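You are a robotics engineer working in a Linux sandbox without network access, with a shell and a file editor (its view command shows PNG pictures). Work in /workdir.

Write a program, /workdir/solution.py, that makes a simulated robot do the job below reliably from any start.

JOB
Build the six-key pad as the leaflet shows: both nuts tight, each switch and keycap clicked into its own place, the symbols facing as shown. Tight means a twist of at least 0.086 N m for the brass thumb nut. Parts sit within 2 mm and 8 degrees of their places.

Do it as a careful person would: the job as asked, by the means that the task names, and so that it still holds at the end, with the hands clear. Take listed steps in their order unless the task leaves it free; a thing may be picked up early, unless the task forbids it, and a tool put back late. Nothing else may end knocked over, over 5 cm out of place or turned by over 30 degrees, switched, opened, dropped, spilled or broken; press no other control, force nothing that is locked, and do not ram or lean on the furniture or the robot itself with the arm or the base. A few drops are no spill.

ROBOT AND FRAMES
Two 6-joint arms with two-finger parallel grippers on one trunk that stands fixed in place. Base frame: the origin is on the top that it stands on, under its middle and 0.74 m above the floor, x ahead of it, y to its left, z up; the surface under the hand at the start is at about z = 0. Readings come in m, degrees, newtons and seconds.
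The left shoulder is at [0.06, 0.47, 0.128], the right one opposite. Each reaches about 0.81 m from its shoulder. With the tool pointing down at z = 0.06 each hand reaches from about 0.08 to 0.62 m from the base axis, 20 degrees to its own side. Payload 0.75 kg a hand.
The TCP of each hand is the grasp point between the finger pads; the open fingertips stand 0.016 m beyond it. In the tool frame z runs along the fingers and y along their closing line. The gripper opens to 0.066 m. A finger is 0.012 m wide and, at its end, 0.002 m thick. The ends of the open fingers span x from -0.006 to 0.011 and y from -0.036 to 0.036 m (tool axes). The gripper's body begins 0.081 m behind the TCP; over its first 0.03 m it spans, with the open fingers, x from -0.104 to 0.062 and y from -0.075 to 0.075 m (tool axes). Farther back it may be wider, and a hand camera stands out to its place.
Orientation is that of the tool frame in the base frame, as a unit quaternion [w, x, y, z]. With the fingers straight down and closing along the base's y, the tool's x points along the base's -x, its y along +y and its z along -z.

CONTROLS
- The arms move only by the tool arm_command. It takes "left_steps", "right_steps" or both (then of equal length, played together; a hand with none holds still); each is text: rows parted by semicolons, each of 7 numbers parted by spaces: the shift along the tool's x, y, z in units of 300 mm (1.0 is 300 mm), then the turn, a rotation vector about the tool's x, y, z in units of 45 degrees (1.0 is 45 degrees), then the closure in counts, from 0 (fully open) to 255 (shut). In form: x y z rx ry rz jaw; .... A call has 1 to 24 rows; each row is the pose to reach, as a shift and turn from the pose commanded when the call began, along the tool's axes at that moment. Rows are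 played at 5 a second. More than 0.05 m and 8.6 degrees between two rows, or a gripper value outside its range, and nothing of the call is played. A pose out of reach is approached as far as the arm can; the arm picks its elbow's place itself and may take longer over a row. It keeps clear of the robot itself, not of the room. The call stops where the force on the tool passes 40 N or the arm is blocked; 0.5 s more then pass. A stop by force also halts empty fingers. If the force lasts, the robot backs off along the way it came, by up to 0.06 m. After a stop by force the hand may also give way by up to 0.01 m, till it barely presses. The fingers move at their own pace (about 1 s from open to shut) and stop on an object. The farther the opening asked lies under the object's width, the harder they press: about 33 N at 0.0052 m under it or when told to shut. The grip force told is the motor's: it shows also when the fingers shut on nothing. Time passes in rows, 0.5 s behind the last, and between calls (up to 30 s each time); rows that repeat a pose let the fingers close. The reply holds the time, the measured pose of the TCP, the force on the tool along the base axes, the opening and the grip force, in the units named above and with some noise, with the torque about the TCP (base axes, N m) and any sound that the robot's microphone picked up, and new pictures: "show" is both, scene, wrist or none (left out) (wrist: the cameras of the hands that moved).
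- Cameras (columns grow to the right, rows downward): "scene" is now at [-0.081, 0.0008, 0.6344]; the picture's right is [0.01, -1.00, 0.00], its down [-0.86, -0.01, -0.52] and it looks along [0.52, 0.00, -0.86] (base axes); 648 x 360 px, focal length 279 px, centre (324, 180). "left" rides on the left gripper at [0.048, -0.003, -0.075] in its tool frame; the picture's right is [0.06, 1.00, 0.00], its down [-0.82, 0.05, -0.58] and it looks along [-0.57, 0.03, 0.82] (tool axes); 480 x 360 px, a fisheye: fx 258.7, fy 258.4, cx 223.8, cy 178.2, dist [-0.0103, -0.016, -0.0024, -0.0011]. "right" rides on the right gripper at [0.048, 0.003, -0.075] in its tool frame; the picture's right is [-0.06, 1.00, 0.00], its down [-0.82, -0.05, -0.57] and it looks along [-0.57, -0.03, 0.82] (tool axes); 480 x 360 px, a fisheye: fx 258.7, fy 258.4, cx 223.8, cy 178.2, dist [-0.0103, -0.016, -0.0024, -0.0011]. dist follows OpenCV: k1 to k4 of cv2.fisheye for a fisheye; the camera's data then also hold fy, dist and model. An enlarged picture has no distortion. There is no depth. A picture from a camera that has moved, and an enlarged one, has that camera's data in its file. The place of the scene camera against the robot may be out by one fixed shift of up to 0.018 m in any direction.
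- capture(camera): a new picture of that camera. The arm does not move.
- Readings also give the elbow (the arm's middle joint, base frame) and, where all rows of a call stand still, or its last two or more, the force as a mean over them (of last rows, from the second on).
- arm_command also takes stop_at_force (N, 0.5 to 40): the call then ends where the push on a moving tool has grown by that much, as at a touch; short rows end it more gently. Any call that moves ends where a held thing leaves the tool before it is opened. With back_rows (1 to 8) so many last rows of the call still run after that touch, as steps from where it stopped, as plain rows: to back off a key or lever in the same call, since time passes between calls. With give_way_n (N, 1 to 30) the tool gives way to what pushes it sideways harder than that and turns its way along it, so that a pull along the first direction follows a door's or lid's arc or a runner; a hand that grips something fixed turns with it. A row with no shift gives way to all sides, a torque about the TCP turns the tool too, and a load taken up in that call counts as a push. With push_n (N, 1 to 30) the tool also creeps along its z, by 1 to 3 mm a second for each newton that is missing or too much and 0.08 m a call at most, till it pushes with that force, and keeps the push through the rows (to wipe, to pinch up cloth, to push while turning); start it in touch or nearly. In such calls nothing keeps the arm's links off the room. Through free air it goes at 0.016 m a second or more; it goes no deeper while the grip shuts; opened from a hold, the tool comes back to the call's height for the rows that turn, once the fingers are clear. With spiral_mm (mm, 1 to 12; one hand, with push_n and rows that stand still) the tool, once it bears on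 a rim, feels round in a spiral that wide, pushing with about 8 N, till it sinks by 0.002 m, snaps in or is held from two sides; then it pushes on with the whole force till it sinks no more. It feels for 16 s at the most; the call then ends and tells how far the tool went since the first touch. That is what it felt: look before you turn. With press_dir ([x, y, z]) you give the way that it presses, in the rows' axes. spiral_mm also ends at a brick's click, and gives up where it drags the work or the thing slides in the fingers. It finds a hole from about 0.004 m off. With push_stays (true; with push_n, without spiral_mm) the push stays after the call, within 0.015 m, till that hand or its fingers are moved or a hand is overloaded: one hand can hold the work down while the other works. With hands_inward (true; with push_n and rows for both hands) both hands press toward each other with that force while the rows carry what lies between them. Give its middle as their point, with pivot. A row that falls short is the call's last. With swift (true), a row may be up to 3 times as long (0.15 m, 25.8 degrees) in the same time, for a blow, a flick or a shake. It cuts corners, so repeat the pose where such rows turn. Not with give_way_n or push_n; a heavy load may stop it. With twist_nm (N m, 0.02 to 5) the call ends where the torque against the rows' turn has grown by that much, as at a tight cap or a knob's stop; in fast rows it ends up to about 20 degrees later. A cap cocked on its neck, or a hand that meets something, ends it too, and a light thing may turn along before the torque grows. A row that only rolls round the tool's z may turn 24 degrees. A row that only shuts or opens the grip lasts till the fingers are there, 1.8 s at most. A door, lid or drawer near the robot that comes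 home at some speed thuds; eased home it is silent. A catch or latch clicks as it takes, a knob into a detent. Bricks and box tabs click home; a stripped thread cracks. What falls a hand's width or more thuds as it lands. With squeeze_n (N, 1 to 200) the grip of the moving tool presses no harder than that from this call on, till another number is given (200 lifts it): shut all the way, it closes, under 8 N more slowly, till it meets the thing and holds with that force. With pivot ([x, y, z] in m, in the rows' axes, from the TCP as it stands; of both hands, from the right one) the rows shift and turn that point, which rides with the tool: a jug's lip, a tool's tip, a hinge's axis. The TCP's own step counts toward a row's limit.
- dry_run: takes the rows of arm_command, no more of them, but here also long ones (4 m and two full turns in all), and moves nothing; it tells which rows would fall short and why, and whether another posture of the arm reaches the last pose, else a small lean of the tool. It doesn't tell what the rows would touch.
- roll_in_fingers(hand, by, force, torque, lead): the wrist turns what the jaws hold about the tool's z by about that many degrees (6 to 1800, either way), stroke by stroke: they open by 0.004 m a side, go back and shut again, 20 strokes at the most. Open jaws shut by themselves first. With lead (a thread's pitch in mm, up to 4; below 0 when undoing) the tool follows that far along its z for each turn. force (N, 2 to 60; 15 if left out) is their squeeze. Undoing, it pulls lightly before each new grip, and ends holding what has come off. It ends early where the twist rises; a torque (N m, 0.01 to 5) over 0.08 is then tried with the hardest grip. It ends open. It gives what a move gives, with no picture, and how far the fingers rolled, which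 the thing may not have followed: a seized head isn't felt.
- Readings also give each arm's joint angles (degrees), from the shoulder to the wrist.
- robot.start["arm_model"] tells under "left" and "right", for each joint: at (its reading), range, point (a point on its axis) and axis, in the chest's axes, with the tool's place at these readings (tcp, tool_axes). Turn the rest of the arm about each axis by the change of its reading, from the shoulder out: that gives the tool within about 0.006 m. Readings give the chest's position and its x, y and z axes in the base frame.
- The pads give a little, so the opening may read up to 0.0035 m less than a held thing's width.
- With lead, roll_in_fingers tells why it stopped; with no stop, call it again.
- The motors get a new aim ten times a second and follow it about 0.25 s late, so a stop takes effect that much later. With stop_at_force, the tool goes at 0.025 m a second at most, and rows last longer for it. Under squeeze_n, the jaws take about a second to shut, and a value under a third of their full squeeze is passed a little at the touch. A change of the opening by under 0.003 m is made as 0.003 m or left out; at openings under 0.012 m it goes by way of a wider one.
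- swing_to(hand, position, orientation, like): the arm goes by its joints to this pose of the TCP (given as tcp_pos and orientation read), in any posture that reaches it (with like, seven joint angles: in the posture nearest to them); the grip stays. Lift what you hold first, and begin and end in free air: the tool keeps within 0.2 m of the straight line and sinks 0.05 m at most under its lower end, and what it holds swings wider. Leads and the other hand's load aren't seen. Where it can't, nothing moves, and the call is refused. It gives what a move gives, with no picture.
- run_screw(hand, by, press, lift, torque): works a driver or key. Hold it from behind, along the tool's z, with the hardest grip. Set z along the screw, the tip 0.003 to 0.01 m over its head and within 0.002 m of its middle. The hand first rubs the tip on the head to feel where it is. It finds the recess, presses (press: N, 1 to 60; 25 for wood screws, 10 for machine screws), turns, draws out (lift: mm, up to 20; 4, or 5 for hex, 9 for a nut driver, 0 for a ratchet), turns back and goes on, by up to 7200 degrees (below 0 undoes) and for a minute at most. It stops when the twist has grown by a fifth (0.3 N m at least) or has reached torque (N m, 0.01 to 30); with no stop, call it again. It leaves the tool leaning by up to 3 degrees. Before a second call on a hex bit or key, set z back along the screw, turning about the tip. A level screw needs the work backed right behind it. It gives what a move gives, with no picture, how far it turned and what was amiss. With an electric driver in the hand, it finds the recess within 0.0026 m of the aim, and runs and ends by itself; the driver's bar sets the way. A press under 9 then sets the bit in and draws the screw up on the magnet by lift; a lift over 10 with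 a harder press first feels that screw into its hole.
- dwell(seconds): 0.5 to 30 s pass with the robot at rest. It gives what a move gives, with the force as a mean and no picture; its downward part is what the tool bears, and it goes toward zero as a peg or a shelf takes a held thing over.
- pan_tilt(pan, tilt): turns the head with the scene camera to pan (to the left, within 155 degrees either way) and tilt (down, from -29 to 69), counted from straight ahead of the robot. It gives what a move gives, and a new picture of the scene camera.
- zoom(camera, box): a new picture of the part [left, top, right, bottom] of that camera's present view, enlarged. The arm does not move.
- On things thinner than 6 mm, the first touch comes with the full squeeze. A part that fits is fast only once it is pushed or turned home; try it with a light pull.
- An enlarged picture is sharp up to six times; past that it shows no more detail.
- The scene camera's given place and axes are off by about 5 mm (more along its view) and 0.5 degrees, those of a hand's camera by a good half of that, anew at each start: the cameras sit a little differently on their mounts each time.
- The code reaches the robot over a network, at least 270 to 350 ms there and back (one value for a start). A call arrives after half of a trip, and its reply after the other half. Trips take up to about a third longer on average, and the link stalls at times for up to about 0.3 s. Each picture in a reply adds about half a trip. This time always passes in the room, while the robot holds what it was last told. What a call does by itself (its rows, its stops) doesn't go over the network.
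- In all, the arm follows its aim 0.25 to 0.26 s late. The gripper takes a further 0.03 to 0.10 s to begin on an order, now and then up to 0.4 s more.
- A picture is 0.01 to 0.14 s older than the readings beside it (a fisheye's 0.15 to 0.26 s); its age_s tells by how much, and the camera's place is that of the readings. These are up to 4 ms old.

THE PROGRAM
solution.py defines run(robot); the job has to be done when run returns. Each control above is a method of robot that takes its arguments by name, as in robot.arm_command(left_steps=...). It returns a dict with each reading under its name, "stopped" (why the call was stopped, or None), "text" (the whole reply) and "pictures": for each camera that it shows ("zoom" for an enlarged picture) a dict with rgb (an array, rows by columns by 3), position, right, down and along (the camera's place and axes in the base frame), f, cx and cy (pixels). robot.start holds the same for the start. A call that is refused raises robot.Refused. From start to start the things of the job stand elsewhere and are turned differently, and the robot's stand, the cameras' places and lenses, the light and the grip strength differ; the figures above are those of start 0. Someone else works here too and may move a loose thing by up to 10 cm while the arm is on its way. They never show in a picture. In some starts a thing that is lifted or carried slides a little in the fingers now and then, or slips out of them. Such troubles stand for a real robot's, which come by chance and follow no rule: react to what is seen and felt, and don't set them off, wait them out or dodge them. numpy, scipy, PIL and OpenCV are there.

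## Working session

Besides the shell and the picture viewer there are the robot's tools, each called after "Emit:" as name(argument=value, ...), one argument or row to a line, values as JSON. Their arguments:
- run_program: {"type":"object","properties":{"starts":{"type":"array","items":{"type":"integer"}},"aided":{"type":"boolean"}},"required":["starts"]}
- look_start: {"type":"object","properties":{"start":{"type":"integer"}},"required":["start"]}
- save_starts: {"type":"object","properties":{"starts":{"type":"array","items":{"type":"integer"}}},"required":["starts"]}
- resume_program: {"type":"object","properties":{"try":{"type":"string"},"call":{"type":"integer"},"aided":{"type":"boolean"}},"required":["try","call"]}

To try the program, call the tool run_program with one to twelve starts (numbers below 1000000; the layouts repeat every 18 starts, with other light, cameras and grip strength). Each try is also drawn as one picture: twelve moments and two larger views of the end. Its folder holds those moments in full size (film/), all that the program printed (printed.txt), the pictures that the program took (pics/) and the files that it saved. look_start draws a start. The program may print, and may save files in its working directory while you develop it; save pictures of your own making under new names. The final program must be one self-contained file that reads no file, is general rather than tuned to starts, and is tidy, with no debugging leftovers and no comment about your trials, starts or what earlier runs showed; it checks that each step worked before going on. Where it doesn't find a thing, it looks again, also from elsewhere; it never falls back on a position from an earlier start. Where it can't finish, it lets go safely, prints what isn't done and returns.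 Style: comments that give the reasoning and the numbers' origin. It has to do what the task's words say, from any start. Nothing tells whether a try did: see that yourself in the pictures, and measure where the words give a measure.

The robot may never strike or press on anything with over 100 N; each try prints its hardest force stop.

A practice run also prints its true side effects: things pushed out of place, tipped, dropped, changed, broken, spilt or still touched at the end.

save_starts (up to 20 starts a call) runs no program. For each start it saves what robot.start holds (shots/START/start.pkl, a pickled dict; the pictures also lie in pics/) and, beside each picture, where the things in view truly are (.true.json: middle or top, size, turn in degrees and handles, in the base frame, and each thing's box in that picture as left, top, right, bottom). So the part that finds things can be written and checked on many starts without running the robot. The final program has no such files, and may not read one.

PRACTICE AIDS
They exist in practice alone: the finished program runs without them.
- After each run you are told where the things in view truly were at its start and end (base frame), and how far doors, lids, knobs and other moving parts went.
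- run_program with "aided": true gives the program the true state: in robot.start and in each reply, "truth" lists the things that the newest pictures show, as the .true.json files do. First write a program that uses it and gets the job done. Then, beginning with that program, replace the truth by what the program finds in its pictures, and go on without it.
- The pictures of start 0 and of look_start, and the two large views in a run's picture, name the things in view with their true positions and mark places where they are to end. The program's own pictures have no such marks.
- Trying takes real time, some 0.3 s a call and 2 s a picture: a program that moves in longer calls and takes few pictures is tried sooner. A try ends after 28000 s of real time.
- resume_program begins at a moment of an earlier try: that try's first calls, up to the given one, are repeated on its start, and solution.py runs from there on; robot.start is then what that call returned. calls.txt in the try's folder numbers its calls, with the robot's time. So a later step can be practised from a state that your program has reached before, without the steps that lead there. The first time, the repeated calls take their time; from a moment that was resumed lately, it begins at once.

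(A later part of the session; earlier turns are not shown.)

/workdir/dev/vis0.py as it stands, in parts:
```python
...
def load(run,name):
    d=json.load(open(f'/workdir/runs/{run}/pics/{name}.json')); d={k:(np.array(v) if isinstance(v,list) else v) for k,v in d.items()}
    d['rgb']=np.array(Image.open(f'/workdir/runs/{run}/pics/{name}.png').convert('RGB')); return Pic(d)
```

View /workdir/pics/leaf.png

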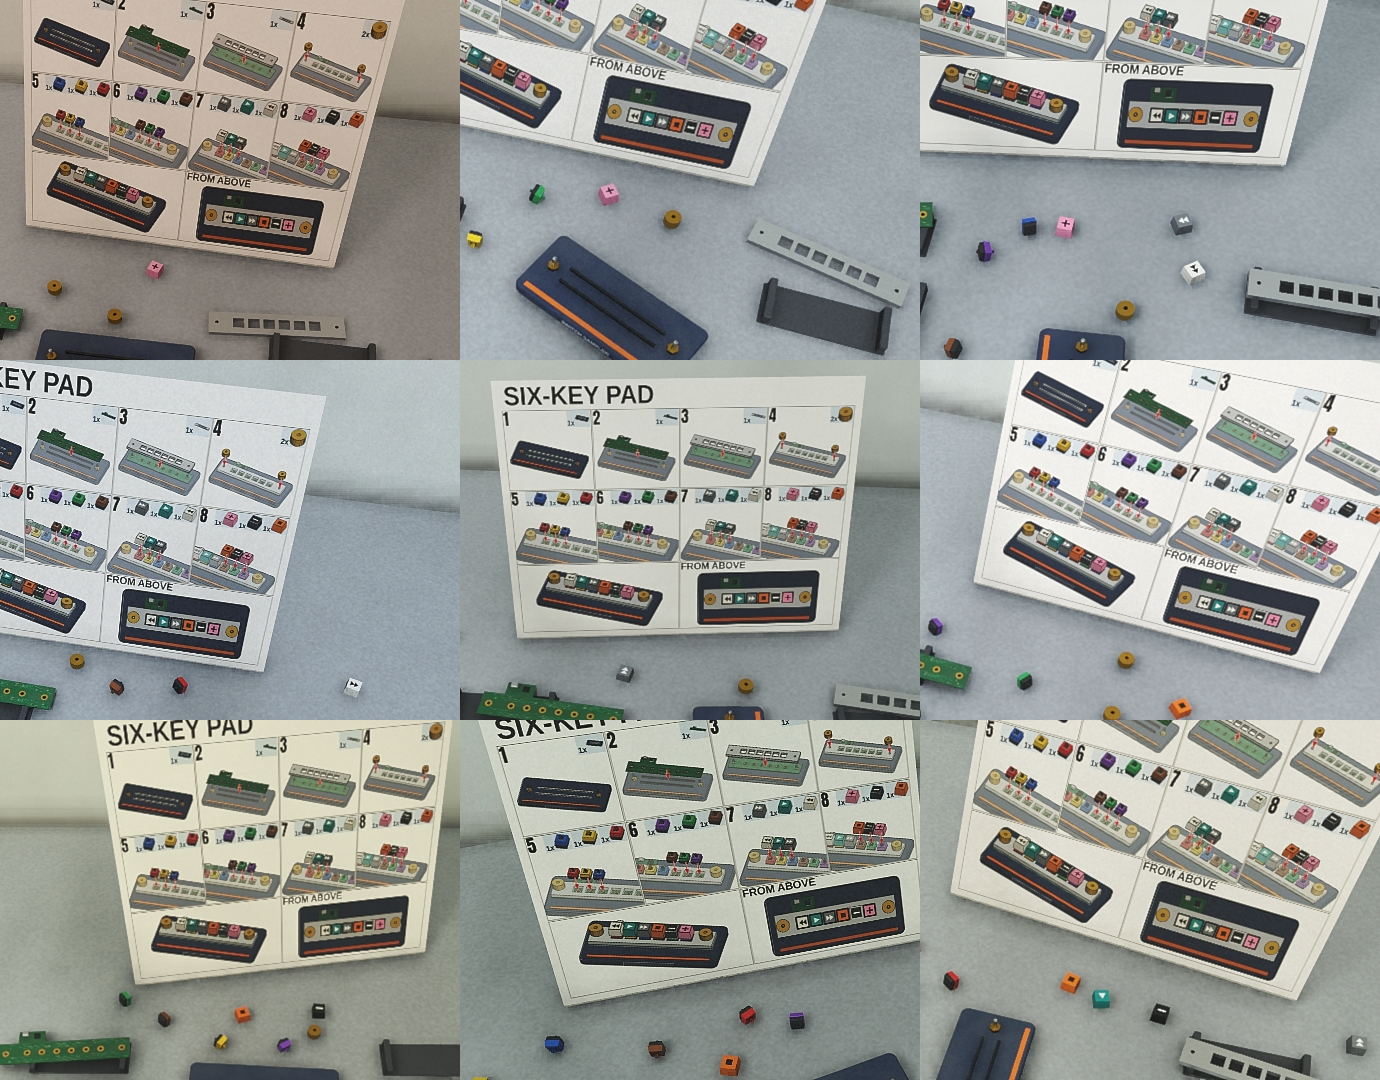

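View /workdir/pics/side.png

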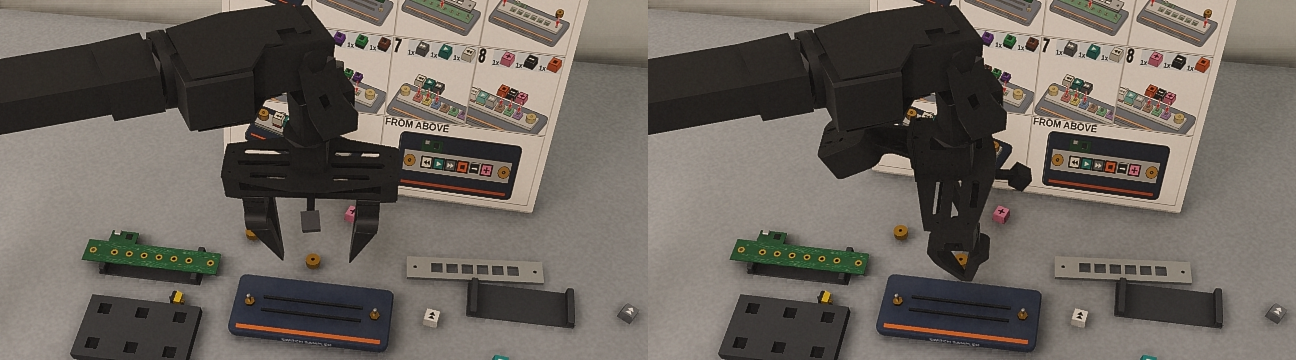

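```bash
mkdir -p /workdir/src; cd /workdir
cat > src/a_geometry.py <<'E'
import time

import cv2
import numpy as np
from scipy.optimize import least_squares, linear_sum_assignment
from scipy.spatial import ConvexHull
from scipy.spatial.transform import Rotation

MM = 1e-3
DEG = np.pi / 180


# ---------------------------------------------------------------- poses (4 x 4, metres)

def pose(R=None, p=None):
    T = np.eye(4)
    if R is not None:
        T[:3, :3] = R
    if p is not None:
        T[:3, 3] = p
    return T


def shift(x=0.0, y=0.0, z=0.0):
    return pose(p=(x, y, z))


def cross_matrix(v):
    return np.array([[0, -v[2], v[1]], [v[2], 0, -v[0]], [-v[1], v[0], 0]])


def rotation(vector):
    return cv2.Rodrigues(np.array(vector, float))[0]


def turn(axis, degrees):
    return pose(rotation(np.eye(3)["xyz".index(axis)] * degrees * DEG))


def inverse(T):
    return pose(T[:3, :3].T, -T[:3, :3].T @ T[:3, 3])


def apply(T, points):
    return np.asarray(points) @ T[:3, :3].T + T[:3, 3]


def from_vector(x):
    """Pose from a shift and a rotation vector."""
    return pose(rotation(x[3:]), x[:3])


def to_vector(T):
    return np.r_[T[:3, 3], Rotation.from_matrix(T[:3, :3]).as_rotvec()]


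def distance(A, B):
    return float(np.linalg.norm(A[:3, 3] - B[:3, 3]))


def angle(A, B):
    """Degrees between the orientations of two poses."""
    return float(np.arccos(np.clip((np.trace(A[:3, :3].T @ B[:3, :3]) - 1) / 2, -1, 1)) / DEG)


def tilt(T):
    """Degrees between a pose's z axis and the vertical."""
    return float(np.arccos(np.clip(T[2, 2], -1, 1)) / DEG)


def bearing(v):
    return float(np.arctan2(v[1], v[0]) / DEG)


def wrap(degrees, period=360):
    return (degrees + period / 2) % period - period / 2


def unit(v):
    return v / (np.linalg.norm(v, axis=-1, keepdims=True) + 1e-12)


def nearest_rotation(M):
    u, _, vt = np.linalg.svd(M)
    return u @ vt
E
cat > src/b_shapes.py <<'E'
from a_geometry import *


# ---------------------------------------------------------------- wire models

def rect(w, d, z, x=0.0, y=0.0):
    return np.array([[x + w / 2, y + d / 2, z], [x - w / 2, y + d / 2, z],
                     [x - w / 2, y - d / 2, z], [x + w / 2, y - d / 2, z]])


def ring(r, z, x=0.0, y=0.0, n=24):
    a = np.arange(n) * 2 * np.pi / n
    return np.c_[x + r * np.cos(a), y + r * np.sin(a), np.full(n, z)]


class Shape:
    """What a camera can see of a thing: straight edges, and convex solids that hide edges.

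    Built in millimetres, kept in metres. An edge is a row of its two ends and, on a round
    wall, the normals of the two facets beside it: such an edge shows only on the outline.
    """

    def __init__(self):
        self.edges = np.zeros((0, 12))
        self.solids = []
        self.corners = np.zeros((0, 3))

    def line(self, a, b, normals=(0,) * 6):
        self.edges = np.r_[self.edges, [np.r_[np.multiply(a, MM), np.multiply(b, MM), normals]]]
        return self

    def loop(self, points):
        for a, b in zip(points, np.roll(points, -1, 0)):
            self.line(a, b)
        return self

    def solid(self, *outlines):
        points = np.concatenate(outlines) * MM
        self.solids.append(np.unique(ConvexHull(points).equations.round(7), axis=0))
        self.corners = np.r_[self.corners, points]
        return self

    def prism(self, low, high, smooth=False, loops=(True, True)):
        self.solid(low, high)
        for outline, drawn in zip((low, high), loops):
            if drawn:
                self.loop(outline)
        n = unit(np.cross(np.roll(low, -1, 0) - low, high - low))
        for i in range(len(low)):
            self.line(low[i], high[i], np.r_[n[i - 1], n[i]] if smooth else (0,) * 6)
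        return self

    def add(self, other, T=np.eye(4), edges=True):
        """Joins another shape at pose T; without its edges it only hides things."""
        R = T[:3, :3]
        if edges:
            e = other.edges
            moved = np.c_[apply(T, e[:, :3]), apply(T, e[:, 3:6]), e[:, 6:9] @ R.T, e[:, 9:] @ R.T]
            self.edges = np.r_[self.edges, moved]
            self.corners = np.r_[self.corners, apply(T, other.corners)]
        self.solids += [planes @ inverse(T) for planes in other.solids]
        return self

    def hides(self, points, eye):
        """Which of the points are hidden from the eye (both in the shape's frame)."""
        hidden = np.zeros(len(points), bool)
        for planes in self.solids:
            # Clip each line of sight against the solid, shrunk so that its own edges stay out.
            depth = points @ planes[:, :3].T + planes[:, 3] + 0.06 * MM
            rate = (eye - points) @ planes[:, :3].T
            rate[np.abs(rate) < 1e-12] = 1e-12
            t = -depth / rate
            hidden |= np.where(rate < 0, t, 0).max(1).clip(0) < np.where(rate > 0, t, 1).min(1).clip(None, 1)
        return hidden


# All sizes (mm) were measured by fitting these models to enlarged hand-camera pictures.
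# The pad's frame: origin under the base's middle, x along the row of keys, orange stripe at -y.
STUD_X = (-75.0, 75.0)
KEY_X = tuple(19.0 * (i - 2.5) for i in range(6))
DECK_Z, SEAT_Z, STUD_TOP = 14.8, 18.8, 31.0
BOARD_THICK, PLATE_THICK, NUT_HEIGHT, CAP_HEIGHT = 1.6, 5.0, 12.0, 11.0
PLATE_TOP = SEAT_Z + BOARD_THICK + PLATE_THICK


def base_shape():
    s = Shape().solid(rect(182, 76, 0), rect(182, 76, DECK_Z))
    for k in (-1, 1):
        s.line((-85, k * 40.15, DECK_Z), (85, k * 40.15, DECK_Z))
        s.line((k * 93.2, -32, DECK_Z), (k * 93.2, 32, DECK_Z))
        s.prism(rect(119.8, 3.04, DECK_Z, y=k * 8.95), rect(119.8, 3.04, 18.43, y=k * 8.95))
    for x in STUD_X:
        s.prism(ring(6.03, DECK_Z, x, n=6), ring(6.03, SEAT_Z, x, n=6))
        s.prism(ring(2.08, SEAT_Z, x), ring(2.08, STUD_TOP - 1.16, x), True, (False, False))
        s.prism(ring(2.08, STUD_TOP - 1.16, x), ring(1.22, STUD_TOP, x), True, (False, True))
    return s.loop(rect(171.14, 5.22, DECK_Z, y=-34.14))
E
cat > src/c_vision.py <<'E'
from b_shapes import *


# ---------------------------------------------------------------- pictures and model fitting

class Picture:
    """A camera's picture with its lens; `pose` is the camera's pose in the robot's base frame."""

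    def __init__(self, data):
        self.rgb = data["rgb"]
        self.height, self.width = self.rgb.shape[:2]
        axes = np.stack([data["right"], data["down"], data["along"]], 1)
        self.pose = pose(nearest_rotation(axes), data["position"])
        self.focal = np.array([data["f"], data.get("fy", data["f"])])
        self.centre = np.array([data["cx"], data["cy"]]) - 0.5      # pixel middles count from 0.5
        self.fisheye = data.get("dist")
        # The root evens out the grain and lets edges in dark parts count like those in bright ones.
        self.level = np.sqrt(self.rgb.astype(np.float32) + 8) * 8
        self.smooth = cv2.GaussianBlur(self.level, (0, 0), 1.0)

    def _bend(self, theta):
        return 1 + sum(k * theta ** (2 * i + 2) for i, k in enumerate(self.fisheye))

    def pixels(self, points):
        """Where points, given in the camera's frame, show."""
        if self.fisheye is None:
            return points[:, :2] / np.maximum(points[:, 2:], 1e-4) * self.focal + self.centre
        r = np.hypot(points[:, :1], points[:, 1:2]) + 1e-12
        theta = np.arctan2(r, points[:, 2:])
        return points[:, :2] / r * theta * self._bend(theta) * self.focal + self.centre

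    def rays(self, pixels):
        m = (np.atleast_2d(pixels) - self.centre) / self.focal
        if self.fisheye is None:
            return unit(np.c_[m, np.ones(len(m))])
        bent = theta = np.linalg.norm(m, axis=1, keepdims=True) + 1e-12
        for _ in range(6):
            theta = bent / self._bend(theta)
        return np.c_[m / bent * np.sin(theta), np.cos(theta)]

    def project(self, points):
        return self.pixels(apply(inverse(self.pose), np.atleast_2d(points)))

    def on_level(self, pixels, z):
        """Where the pixels' rays meet the level plane at height z."""
        rays = self.rays(pixels) @ self.pose[:3, :3].T
        return self.pose[:3, 3] + rays * ((z - self.pose[2, 3]) / np.minimum(rays[:, 2:], -1e-3))

    def inside(self, pixels, margin=3):
        return ((pixels > margin) & (pixels < np.array([self.width, self.height]) - 1 - margin)).all(1)


class Outline:
    """Points every few pixels along the edges of a shape at pose T that a picture shows."""

    def __init__(self, picture, shape, T, step=5.0, screen=None, clip=True):
        view = inverse(picture.pose) @ T
        eye, e = inverse(view)[:3, 3], shape.edges
        sight = eye - e[:, :3]
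        sides = (e[:, 6:9] * sight).sum(1) * (e[:, 9:] * sight).sum(1)
        a, b = apply(view, e[:, :3]), apply(view, e[:, 3:6])
        length = np.linalg.norm(picture.pixels(a) - picture.pixels(b), axis=1).clip(0, 3000)
        # Carrying the remainder from edge to edge samples a ring of short edges evenly, too.
        reach = np.cumsum(np.where(sides <= 0, length, 0))
        at = np.arange(step / 2, reach[-1], step)
        i = np.searchsorted(reach, at)
        along = e[i, 3:6] - e[i, :3]
        points = e[i, 3:6] - along * ((reach[i] - at) / length[i])[:, None]
        seen = apply(view, points)
        keep = (seen[:, 2] > 0.01) & (picture.inside(picture.pixels(seen)) | (not clip))
        keep[keep] = ~shape.hides(points[keep], eye)
        if screen is not None:
            keep[keep] = ~screen.hides(apply(T, points[keep]), picture.pose[:3, 3])
        self.picture, self.points, self.edge = picture, points[keep], i[keep]
        self.pixels = picture.pixels(seen[keep])
        self.tangents = unit(picture.pixels(apply(view, self.points + unit(along[keep]) * 1e-4)) - self.pixels)
        self.normals = self.tangents[:, ::-1] * (-1, 1)

    def match(self, radius):
        """Finds the picture's edge across each point, within `radius` pixels."""
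        offsets = np.arange(-radius - 1, radius + 1.01, 0.5)
        profile = 0
        for slide in (-1.5, 0, 1.5):
            at = (self.pixels + self.tangents * slide)[:, None] + self.normals[:, None] * offsets[:, None]
            profile = profile + cv2.remap(self.picture.smooth, at.astype(np.float32), None, cv2.INTER_LINEAR,
                                          borderMode=cv2.BORDER_REPLICATE) / 3
        slope = np.linalg.norm(profile[:, 2:] - profile[:, :-2], axis=2)
        before, here, after, offsets = slope[:, :-2], slope[:, 1:-1], slope[:, 2:], offsets[2:-2]
        merit = ((here >= before) & (here >= after)) * here / (here + 3) * np.exp(-0.8 * (offsets / radius) ** 2)
        best = np.arange(len(merit)), merit.argmax(1)
        a, b, c = before[best], here[best], after[best]
        offset = offsets[best[1]] + 0.5 * np.clip(0.5 * (a - c) / np.minimum(a - 2 * b + c, -1e-6), -1, 1)
        self.found = self.pixels + self.normals * offset[:, None]
        self.weights = (merit[best] > 0) * (b > 0.8) * (b / (b + 2)) ** 2      # 0.8: the grain's slope

    def misfit(self, T):
        """Distances (pixels) to the found edges at pose T, and their change with a step of T."""
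        view = inverse(self.picture.pose) @ T
        seen = apply(view, self.points)
        pixels = self.picture.pixels(seen)
        pull = np.stack([((self.picture.pixels(seen + axis * 1e-6) - pixels) * self.normals).sum(1) / 1e-6
                         for axis in view[:3, :3].T], 1)
        return ((self.found - pixels) * self.normals).sum(1), np.c_[pull, np.cross(self.points, pull)]


class Fit:
    """A fitted pose, the share of the model's edges that the pictures confirm, and its information."""

    def __init__(self, T, share=0.0, count=0, information=np.zeros((6, 6))):
        self.pose, self.share, self.count, self.information = T, share, count, information


def refine(pictures, shape, T, prior=None, radii=(8, 5, 3, 2), screen=None):
    """Moves a shape from pose T till its edges lie on those of the pictures.

    prior(T) gives what else is known of the pose, as misfits in standard deviations.
    """
    start = T
    prior = prior or (lambda T: to_vector(inverse(start) @ T) / ((20 * MM,) * 3 + (10 * DEG,) * 3))
    for radius in radii:
        outlines = [o for o in (Outline(p, shape, T, screen=screen) for p in pictures) if len(o.points)]
        if sum(len(o.points) for o in outlines) < 12:
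            return Fit(T)
        for outline in outlines:
            outline.match(radius)
        found = np.concatenate([o.weights for o in outlines])
        known = prior(T)
        slope = np.stack([(prior(T @ from_vector(step * 1e-6)) - known) / 1e-6 for step in np.eye(6)], 1)
        for width in (0.5, 0.3, 0.2, 0.2):
            misfit, J = (np.concatenate(x) for x in zip(*(o.misfit(T) for o in outlines)))
            # Neighbouring points share their errors, so ten of them count as one of 1 px.
            weights = 0.1 * found / (1 + (misfit / max(0.5, radius * width)) ** 2)
            information = J.T @ (J * weights[:, None])
            T = T @ from_vector(np.linalg.solve(information + slope.T @ slope + np.eye(6) * 1e-3,
                                                J.T @ (misfit * weights) - slope.T @ prior(T)))
    return Fit(T, float(np.mean((np.abs(misfit) < 1) * np.minimum(1, found / 0.4))), len(found), information)


class EdgeMap:
    """A shrunken picture's edge strength in eight directions, to try many poses quickly."""

    def __init__(self, picture, shrink, reach):
        self.picture, self.shrink, self.reach = picture, shrink, int(np.ceil(reach / shrink))
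        size = round(picture.width / shrink), round(picture.height / shrink)
        self.scale = np.divide(size, (picture.width, picture.height))
        small = cv2.GaussianBlur(cv2.resize(picture.level, size, interpolation=cv2.INTER_AREA), (0, 0), 0.8)
        gx, gy = cv2.Sobel(small, -1, 1, 0) / 8, cv2.Sobel(small, -1, 0, 1) / 8
        xx, xy, yy = (gx * gx).sum(2), (gx * gy).sum(2), (gy * gy).sum(2)
        strength = np.sqrt(xx + yy)
        self.pad = 2 * self.reach + 1
        self.maps = []
        for a in np.arange(8) * np.pi / 4:
            agree = ((xx - yy) * np.cos(a) + 2 * xy * np.sin(a)) / (xx + yy + 1e-6)
            merit = np.maximum(agree, 0) ** 2 * strength ** 2 / (strength ** 2 + 2.0 ** 2)
            self.maps.append(np.pad(merit.astype(np.float32), self.pad, constant_values=0.1))

    def slide(self, shape, T, screen=None):
        """The best merit of the shape's outline when slid over the picture, and the pose for it."""
        outline = Outline(self.picture, shape, T, 2.5 * self.shrink, screen, clip=False)
        r = self.reach
        at = np.round((outline.pixels + 0.5) * self.scale - 0.5).astype(int) + self.pad
        near = ((at >= r) & (at < np.array(self.maps[0].shape[::-1]) - r)).all(1)
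        if near.sum() < 8:
            return 0.0, T
        bins = np.round(np.arctan2(outline.normals[:, 1], outline.normals[:, 0]) / (np.pi / 8)).astype(int) % 8
        total = sum(self.maps[k][v - r:v + r + 1, u - r:u + r + 1] for (u, v), k in zip(at[near], bins[near]))
        v, u = np.unravel_index(total.argmax(), total.shape)
        middle = apply(inverse(self.picture.pose) @ T, outline.points[near].mean(0))
        ray = self.picture.rays(self.picture.pixels(middle[None]) + (np.array([u, v]) - r) / self.scale)[0]
        step = self.picture.pose[:3, :3] @ (ray * np.linalg.norm(middle) - middle)
        return float(total.max() / (near.sum() + 5)), shift(*step) @ T


def search(picture, shape, guesses, reach, detail, prior=None, screen=None, tries=3):
    """The best fit that starts within `reach` (m) of one of the guessed poses.

    `detail` (m) is how far a guess's outline may be off in form; it sets the coarseness.
    """
    density = picture.focal[0] / distance(picture.pose, guesses[0])
    shrink = max(1.0, detail * density)
    edges = EdgeMap(picture, shrink, reach * density)
    ranked = sorted((edges.slide(shape, T, screen) for T in guesses), key=lambda found: -found[0])
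    radii = [r for r in (16, 10, 6, 4) if r < 3.5 * shrink] + [3, 2, 2]
    return max((refine([picture], shape, T, prior, radii, screen) for _, T in ranked[:tries]),
               key=lambda fit: fit.share)
E
cat > dev/dv.py <<'E'
"""dev helpers"""
import sys,pickle,json,glob,os
sys.path.insert(0,'/workdir/src')
from c_vision import *
np.set_printoptions(precision=2,suppress=True,linewidth=200)
def show(T): x=to_vector(T); return np.r_[x[:3]*1000,x[3:]/DEG]
def draw(pic,sh,T,img=None,col=(255,0,255),k=1,screen=None,step=3):
    img=cv2.resize(pic.rgb,None,fx=k,fy=k,interpolation=cv2.INTER_CUBIC) if img is None else img
    for u in (Outline(pic,sh,T,step,screen).pixels+.5)*k-.5: cv2.circle(img,(int(round(u[0]*16)),int(round(u[1]*16))),6,col,-1,cv2.LINE_AA,4)
    return img
def grid(imgs,out,cols=3,scale=1):
    h=max(i.shape[0] for i in imgs);w=max(i.shape[1] for i in imgs);M=np.zeros((h*((len(imgs)+cols-1)//cols),w*cols,3),np.uint8)
    for k,i in enumerate(imgs): M[k//cols*h:k//cols*h+i.shape[0],k%cols*w:k%cols*w+i.shape[1]]=i
    if scale!=1: M=cv2.resize(M,None,fx=scale,fy=scale,interpolation=cv2.INTER_AREA)
    cv2.imwrite('/workdir/pics/'+out,M[...,::-1])
def log(run): return pickle.load(open(glob.glob(f'/workdir/runs/{run}*/log.pkl')[0],'rb'))
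def truth(n):
    out={}
    for m in (n%18,n%18+18,n%18+36):
        for f in glob.glob(f'/workdir/shots/{m}/pics/*.true.json'):
            for t in json.load(open(f))['things']:
                k=t['name']
                if k in out and np.linalg.norm(np.subtract(out[k]['centre'],t['centre']))>.01: k+='2'
                out[k]=t
    return out
E
cat > dev/b1.py <<'E'
from dv import *
import time
B=base_shape()
out={}
for n in range(100,109):
    L=log(f'011_start{n}'); t=truth(n)['keypad base']; T0=shift(*t['centre'][:2])@turn('z',t['yaw'])
    start=L[0][2]; last=None; ims=[]; obs=[]
    for i,(nm,k,r) in enumerate(L):
        if 'left_tcp_pos' in r: last=r
        if nm=='zoom' and k['camera']!='scene' and L[i-2][0]=='dwell':
            wide=Picture(L[i-1][2]['pictures'][k['camera']]); z=Picture(r['pictures']['zoom'])
            t0=time.time()
            f=search(wide,B,[T0@turn('z',a) for a in range(-12,13,3)],0.04,2.5*MM)
            g=refine([z],B,f.pose,radii=(6,4,3,2,2))
            obs.append(dict(side=k['camera'],q=np.array(last[k['camera']+'_joint angles']),cam=z.pose,view=inverse(z.pose)@g.pose,info=g.information,share=g.share,tcp=last[k['camera']+'_tcp_pos'],quat=last[k['camera']+'_orientation']))
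            if n==100: print(k['camera'],round(f.share,2),round(g.share,2),show(inverse(T0)@g.pose),np.sqrt(np.diag(np.linalg.inv(g.information)))*np.r_[[1e3]*3,[57.3]*3],round(time.time()-t0,2))
            ims.append(draw(z,B,g.pose))
    print(n,np.array([o['share'] for o in obs]))
    out[n]=dict(start={k:v for k,v in start.items() if k!='pictures'},obs=obs,T0=T0)
    if n==100: grid(ims[:6]+ims[-6:],'b1.png',4,0.75)
pickle.dump(out,open('/workdir/dev/cal.pkl','wb'))
E
cd dev; python3 b1.py
```

```text
left 0.84 0.97 [-8.3  10.35  1.64  1.21  2.11 -4.4 ] [0.28 0.66 1.16 0.93 0.75 0.36] 0.13
left 0.75 0.86 [-9.23  5.88  2.71  0.97  2.44 -4.56] [1.   1.26 2.31 1.55 1.29 0.59] 0.13
left 0.48 0.56 [ 3.5  12.56  4.54  2.05  1.36 -4.35] [0.62 1.26 2.15 1.77 1.1  0.47] 0.13
left 0.59 0.73 [ 4.33 -1.44  0.74  1.83  1.76 -5.44] [1.35 1.8  2.34 1.15 0.79 0.53] 0.12
left 0.83 0.91 [-18.18 -11.51  -8.3    1.5    2.11  -5.1 ] [1.69 0.89 1.58 0.88 0.42 0.26] 0.11
left 0.78 0.93 [-8.23  5.43 -2.09  2.18  2.21 -5.47] [0.54 0.63 0.99 0.86 0.93 0.47] 0.16
left 0.32 0.29 [  0.49  -7.87 -14.59  -6.39   1.78  -4.29] [0.73 3.46 3.57 1.88 3.17 2.28] 0.14
left 0.86 0.96 [-12.14   5.85  -2.18   1.32   1.82  -4.45] [0.33 0.87 1.47 0.97 0.98 0.49] 0.13
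left 0.72 0.67 [-2.46  4.9   6.24  1.12  2.13 -4.97] [0.31 0.61 1.24 1.68 0.99 0.25] 0.14
left 0.84 0.94 [-11.3    1.49  -2.51   1.66   2.44  -5.21] [0.45 0.52 1.09 1.   0.56 0.24] 0.13
left 0.86 0.78 [-6.98  2.21  1.45  2.24  0.46 -4.51] [0.35 0.47 1.05 1.35 0.93 0.29] 0.14
left 0.78 0.77 [-0.58  7.77  0.32  2.91  1.98 -4.27] [0.46 0.47 1.16 1.86 1.36 0.27] 0.13
left 0.75 0.89 [-7.57  5.81  0.75  1.63  1.68 -4.85] [0.64 0.71 0.96 0.77 1.13 0.66] 0.16
left 0.55 0.62 [-0.95 -0.66  0.88  1.53  1.6  -5.23] [0.9  1.8  3.04 1.77 1.51 0.73] 0.12
right 0.44 0.37 [16.5  17.48  3.15  1.49 -1.22 -4.85] [2.84 1.25 2.38 0.94 0.54 0.29] 0.1
right 0.62 0.43 [22.46 16.2   1.88  5.66 -3.83 -5.57] [1.3  0.76 1.85 3.4  1.46 0.27] 0.12
right 0.68 0.61 [ 16.82  23.7  -23.13   1.45  -3.24  -6.21] [1.76 0.85 1.5  0.66 0.31 0.21] 0.11
right 0.77 0.68 [10.49 17.41  1.43  3.17 -2.09 -5.52] [0.68 0.33 0.94 1.   0.42 0.15] 0.12
right 0.54 0.7 [23.94 16.53 -1.28  1.92 -3.04 -5.23] [2.   1.88 3.03 1.34 1.17 0.62] 0.12
right 0.73 0.77 [10.48 12.22 -0.13  1.94 -2.31 -5.31] [0.74 0.54 1.12 1.07 0.5  0.21] 0.13
right 0.58 0.79 [10.38 22.09 -8.96  0.89 -2.32 -4.4 ] [2.16 0.53 1.29 0.85 0.29 0.18] 0.1
right 0.62 0.48 [12.61 18.56 -1.93  4.1  -4.27 -5.79] [1.   1.03 2.44 2.92 1.09 0.36] 0.12
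right 0.62 0.66 [12.33  7.97 -3.12  1.25 -2.4  -4.59] [0.75 0.54 0.93 0.98 0.47 0.24] 0.13
right 0.59 0.49 [ 9.2  29.18 -2.61  6.53  2.11 -6.93] [1.02 0.7  1.99 1.85 0.68 0.28] 0.12
right 0.75 0.87 [13.56 24.26  1.18  2.42 -1.44 -5.1 ] [1.86 1.2  1.81 0.83 0.48 0.3 ] 0.11
100 [0.97 0.86 0.56 0.73 0.91 0.93 0.29 0.96 0.67 0.94 0.78 0.77 0.89 0.62 0.37 0.43 0.61 0.68 0.7  0.77 0.79 0.48 0.66 0.49 0.87]
101 [0.83 0.89 0.79 0.81 0.49 0.88 0.76 0.79 0.82 0.73 0.9  0.75 0.69 0.81 0.62 0.59 0.69 0.18 0.49 0.52 0.72 0.46 0.61 0.64 0.65 0.53 0.13 0.84]
102 [0.88 0.37 0.76 0.96 0.95 0.91 0.96 0.79 0.86 0.89 0.85 0.88 0.96 0.94 0.63 0.33 0.67 0.59 0.87 0.7  0.47 0.9  0.59 0.93 0.68 0.77 0.82 0.77]
103 [0.78 0.8  0.42 0.85 0.94 0.66 0.92 0.73 0.81 0.75 0.72 0.82 0.91 0.65 0.5  0.52 0.68 0.74 0.63 0.71 0.18 0.76 0.59 0.72 0.8  0.82 0.77 0.65]
104 [0.51 0.63 0.84 0.69 0.59 0.45 0.46 0.63 0.9  0.5  0.83 0.82 0.85 0.83 0.42 0.56 0.8  0.84 0.95 0.55 0.25 0.91 0.32 0.23 0.58 0.79 0.83 0.36]
105 [0.67 0.66 0.9  0.84 0.72 0.69 0.97 0.87 0.49 0.81 0.74 0.73 0.4  0.86 0.96 0.86 0.88 0.76 0.26 0.36 0.95 0.54 0.81 0.63 0.5  0.39 0.83 0.81]
106 [0.21 0.5  0.6  0.55 0.74 0.5  0.59 0.6  0.51 0.26 0.51 0.54 0.68 0.68 0.71 0.65 0.73 0.6  0.29 0.62 0.85 0.32 0.71 0.61 0.45 0.85 0.8  0.65]
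107 [0.84 0.61 0.58 0.73 0.61 0.69 0.35 0.51 0.82 0.83 0.36 0.54 0.11 0.36 0.63 0.69 0.59 0.56 0.37 0.83 0.55 0.51 0.6  0.27 0.61 0.36 0.7 ]
108 [0.52 0.82 0.76 0.93 0.66 0.78 0.54 0.87 0.77 0.85 0.25 0.94 0.68 0.86 0.96 0.83 0.96 0.24 0.71 0.87 0.83 0.38]
```

View /workdir/pics/b1.png

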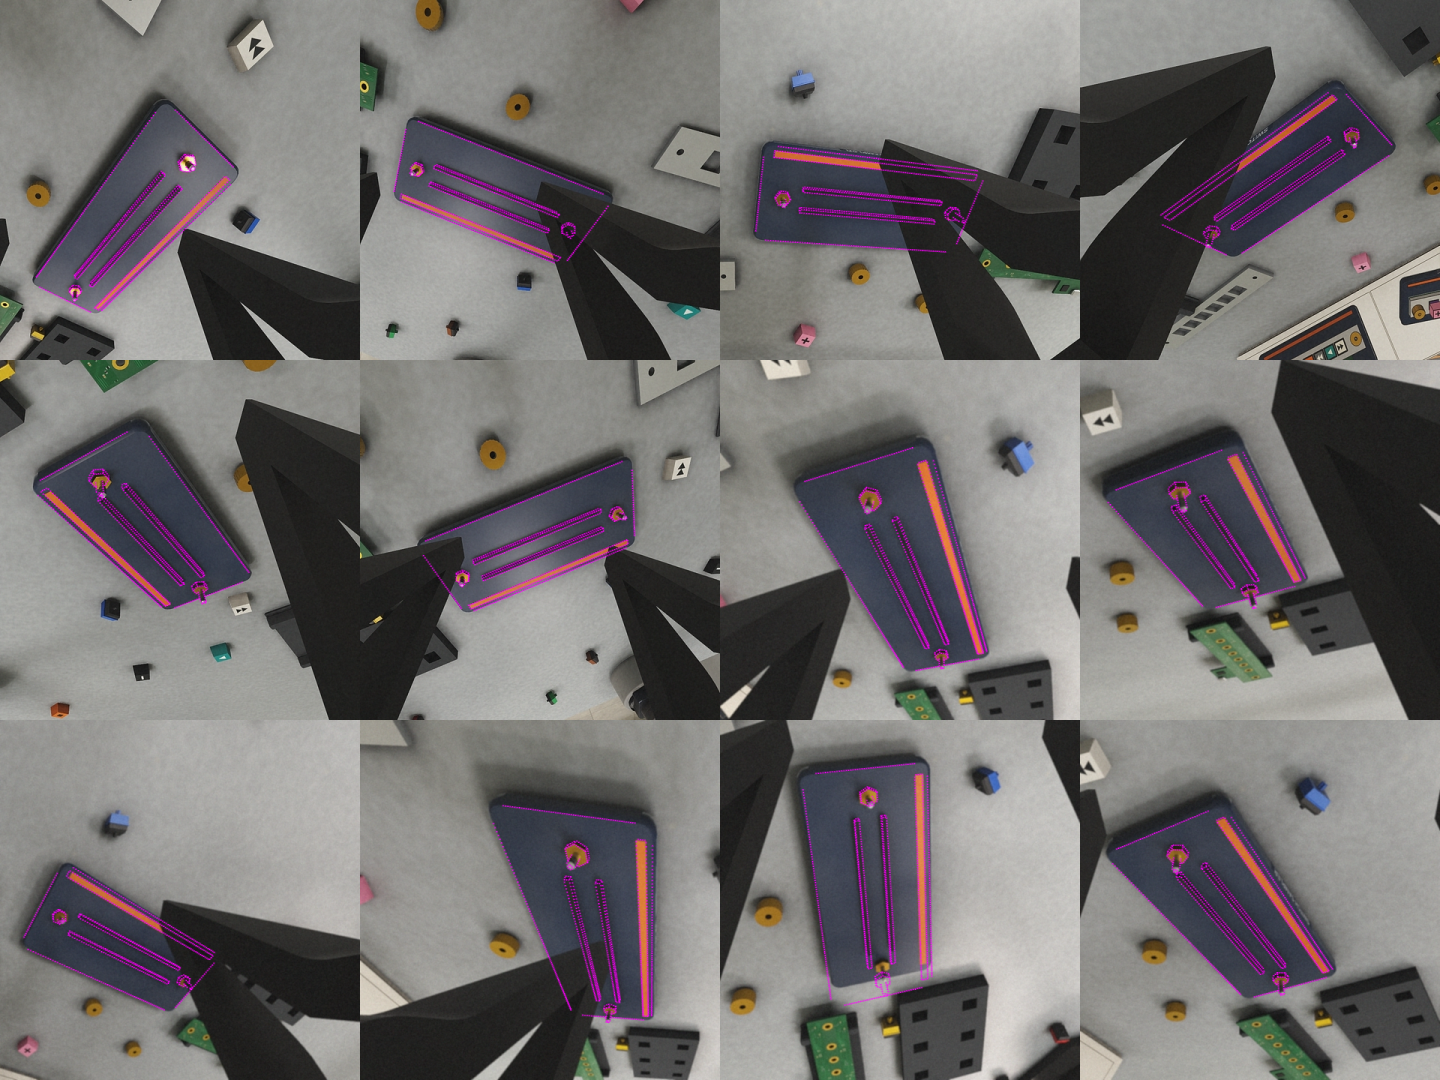

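```bash
cd /workdir/dev; cat > b2.py <<'E'
from dv import *
L=log('011_start102'); ims=[]
for i,(nm,k,r) in enumerate(L):
    if 'left_tcp_pos' in r: last=r
    if nm=='zoom' and k['camera']=='right' and L[i-2][0]=='arm_command':
        w=L[i-1][2]['pictures']['right']['rgb']; z=r['pictures']['zoom']['rgb']
        f=lambda a:(255*(a/255.)**0.55).astype(np.uint8)
        ims.append((f(w),f(z))); print(last['right_finger_gap'])
grid([i[0] for i in ims]+[i[1] for i in ims],'b2.png',3)
E
python3 b2.py
```

```text
0.0659
0.0331
0.0101
```

View /workdir/pics/b2.png

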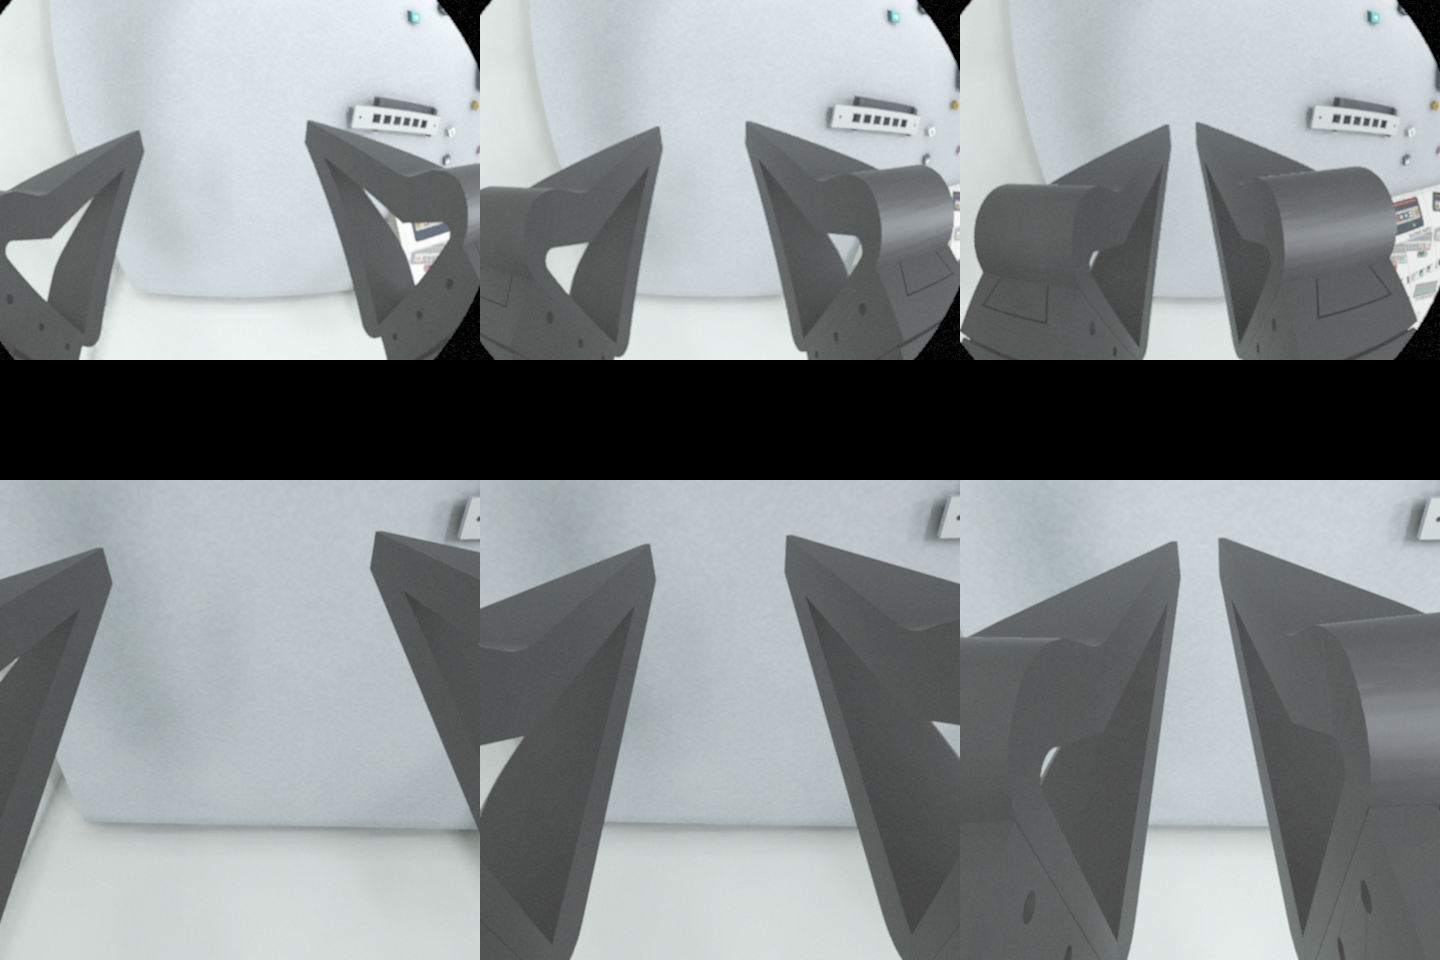

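```bash
cd /workdir/dev; cat >> dv.py <<'E'
def tcp(r,s):
    q=r[s+'_orientation']; return pose(Rotation.from_quat([*q[1:],q[0]]).as_matrix(),r[s+'_tcp_pos'])
def bundle(groups,make,par,free,rounds=(4,3,2),prior=None,pw=0.3,screen=None):
    """groups: list of dict(pics=[(pic,arg)],T=pose,T0=); make(arg,**par)->Shape. Linearised joint solve."""
    for r in rounds:
        for it in range(2):
            H=np.eye(len(free))*pw**2; g=np.zeros(len(free)); back=[]; shares=[]
            for G in groups:
                Js=[];Ps=[];rs=[];ws=[]
                for pic,arg in G['pics']:
                    sh=make(arg,**par); o=Outline(pic,sh,G['T'],screen=G.get('screen'))
                    if len(o.points)<5: continue
                    o.match(r); res,J=o.misfit(G['T']); e=sh.edges[o.edge]; d=e[:,3:6]-e[:,:3]; t=((o.points-e[:,:3])*d).sum(1)/(d*d).sum(1)
                    cols=[]
                    for k in free:
                        key=(str(arg),k)
                        e2=make(arg,**{**par,k:par[k]+1e-3}).edges[o.edge]
                        dp=(e2[:,:3]+(e2[:,3:6]-e2[:,:3])*t[:,None]-o.points)/1e-3
                        cols.append((J[:,:3]*dp).sum(1))
                    Js.append(J);Ps.append(np.stack(cols,1));rs.append(res);ws.append(o.weights/(1+(res/max(.5,r*.3))**2)); shares.append(np.mean((np.abs(res)<1)*np.minimum(1,o.weights/.4)))
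                J,P,res,w=map(np.concatenate,(Js,Ps,rs,ws))
                L=np.diag(1/np.array(prior or (.05,.05,.05,1,1,1))**2)*10
                A=J.T@(J*w[:,None])+L; b=J.T@(res*w)-(L@to_vector(inverse(G['T0'])@G['T']) if 'T0' in G else 0); Bm=J.T@(P*w[:,None]); Ai=np.linalg.inv(A)
                H+=P.T@(P*w[:,None])-Bm.T@Ai@Bm; g+=P.T@(res*w)-Bm.T@Ai@b; back.append((Ai,b,Bm))
            x=np.linalg.solve(H,g); par={**par,**{k:par[k]+v for k,v in zip(free,x)}}
            for G,(Ai,b,Bm) in zip(groups,back): G['T']=G['T']@from_vector(Ai@(b-Bm@x))
    print({k:(round(float(par[k]),2),round(float(s),2)) for k,s in zip(free,np.sqrt(np.diag(np.linalg.inv(H))))},'share',np.round(np.percentile(shares,[0,25,50,100]),2))
    return par
E
cat > b3.py <<'E'
from dv import *
import functools
@functools.lru_cache(2000)
def make(gap,ax=7.2,bx=-2.6,bz=16.3,az=16.3,t=1.35,ox=14,oy=14,rx=-13,ry=3.8,y0=0,by=0):
    s=Shape()
    for k in(-1,1):
        P=lambda x,y,z:(x,k*(gap/2+y+y0),z)
        s.line(P(ax,0,az),P(bx,by,bz)).line(P(ax,0,az),P(ax,t,az)).line(P(ax,t,az),P(ox,oy,-8)).line(P(bx,by,bz),P(rx,ry,-15))
    return s
groups=[]
par=dict(ax=7.2,bx=-2.6,bz=16.3,az=16.3,t=1.35,ox=12,oy=14,rx=-13,ry=3.8,y0=0,by=0)
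for n in range(100,109):
    L=log(f'011_start{n}')
    for side in('left','right'):
        pics=[]
        for i,(nm,k,r) in enumerate(L):
            if 'left_tcp_pos' in r: last=r
            if nm=='zoom' and k['camera']==side and L[i-2][0]=='arm_command':
                p=Picture(r['pictures']['zoom']); p.pose=inverse(tcp(last,side))@p.pose
                pics.append((p,last[side+'_finger_gap']*1000))
        if n<102: print(side,show(pics[0][0].pose),[round(g,1) for _,g in pics])
        for p,_ in pics: p.pose=pics[0][0].pose
        groups.append(dict(pics=pics,T=np.eye(4),T0=np.eye(4)))
PR=(3*MM,)*3+(.3*DEG,)*3
def init():
  for G in groups:
    p,g=G['pics'][0]
    pr=lambda T:to_vector(T)/PR
    G['T']=search(p,make(g,**par),[shift(*(p.pose[:3,2]*d*MM)) for d in range(-8,9,2)],8*MM,0.6*MM,pr).pose
init()
par=bundle(groups,make,par,['oy','ry'],(30,20,10),PR)
init()
par=bundle(groups,make,par,['bx','bz','t','ox','oy','rx','ry','y0','by'],(10,6,4,3,2,2),PR)
X=np.array([show(G['T']) for G in groups]);print(X,X.mean(0),X.std(0))
grid([draw(p,make(g,**par),G['T'])[:240] for G in groups[:2]+groups[-2:] for p,g in G['pics']],'b3.png',3)
E
python3 b3.py
```

```text
left [ 47.81  -2.35 -75.45 -28.01 -26.53  83.64] [66.0, 33.0, 10.0]
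right [ 47.03   3.   -76.36 -26.82 -28.55  90.23] [66.0, 33.0, 10.0]
left [ 46.76  -2.64 -75.56 -28.07 -26.44  83.56] [66.0, 33.0, 9.9]
right [ 47.87   2.39 -76.54 -26.87 -28.55  90.19] [66.0, 33.0, 9.9]
{'oy': (12.55, 0.05), 'ry': (2.77, 0.01)} share [0.91 0.99 1.   1.  ]
{'bx': (-2.12, 0.08), 'bz': (14.56, 0.17), 't': (1.57, 0.08), 'ox': (12.43, 0.07), 'oy': (11.32, 0.18), 'rx': (-13.0, 0.12), 'ry': (2.77, 0.05), 'y0': (0.17, 0.03), 'by': (-0.29, 0.04)} share [0.91 0.98 1.   1.  ]
[[ 1.66 -0.17 -0.13  0.04  0.02 -0.02]
 [ 2.16  3.78 -3.43 -0.06 -0.01  0.16]
 [-4.05  1.69  2.54 -0.06  0.03  0.1 ]
 [ 4.34 -1.54  0.25  0.03 -0.   -0.05]
 [ 2.07 -0.06 -3.53 -0.07  0.07  0.17]
 [ 1.68 -0.55 -1.18  0.02  0.05 -0.07]
 [ 5.06 -0.   -0.24 -0.08  0.07  0.13]
 [ 1.34  1.26  1.51  0.   -0.05 -0.16]
 [-1.81  0.86 -4.84  0.03 -0.03  0.02]
 [ 2.08  1.97 -3.86 -0.05 -0.05  0.1 ]
 [ 5.44  2.25 -4.62  0.04 -0.01  0.23]
 [-3.7  -0.93  1.62  0.08 -0.01 -0.22]
 [ 1.21 -0.13  3.29  0.02  0.04  0.13]
 [ 2.91 -0.48 -2.8   0.09 -0.01 -0.34]
 [ 3.74 -3.57  0.35 -0.04 -0.06  0.12]
 [ 2.76  2.62 -5.14 -0.12  0.03 -0.05]
 [ 0.04 -0.4   1.22 -0.13  0.03  0.09]
 [ 3.86 -1.16 -5.97  0.06  0.01 -0.18]] [ 1.71  0.3  -1.39 -0.01  0.01  0.01] [2.6  1.7  2.83 0.07 0.04 0.15]
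```

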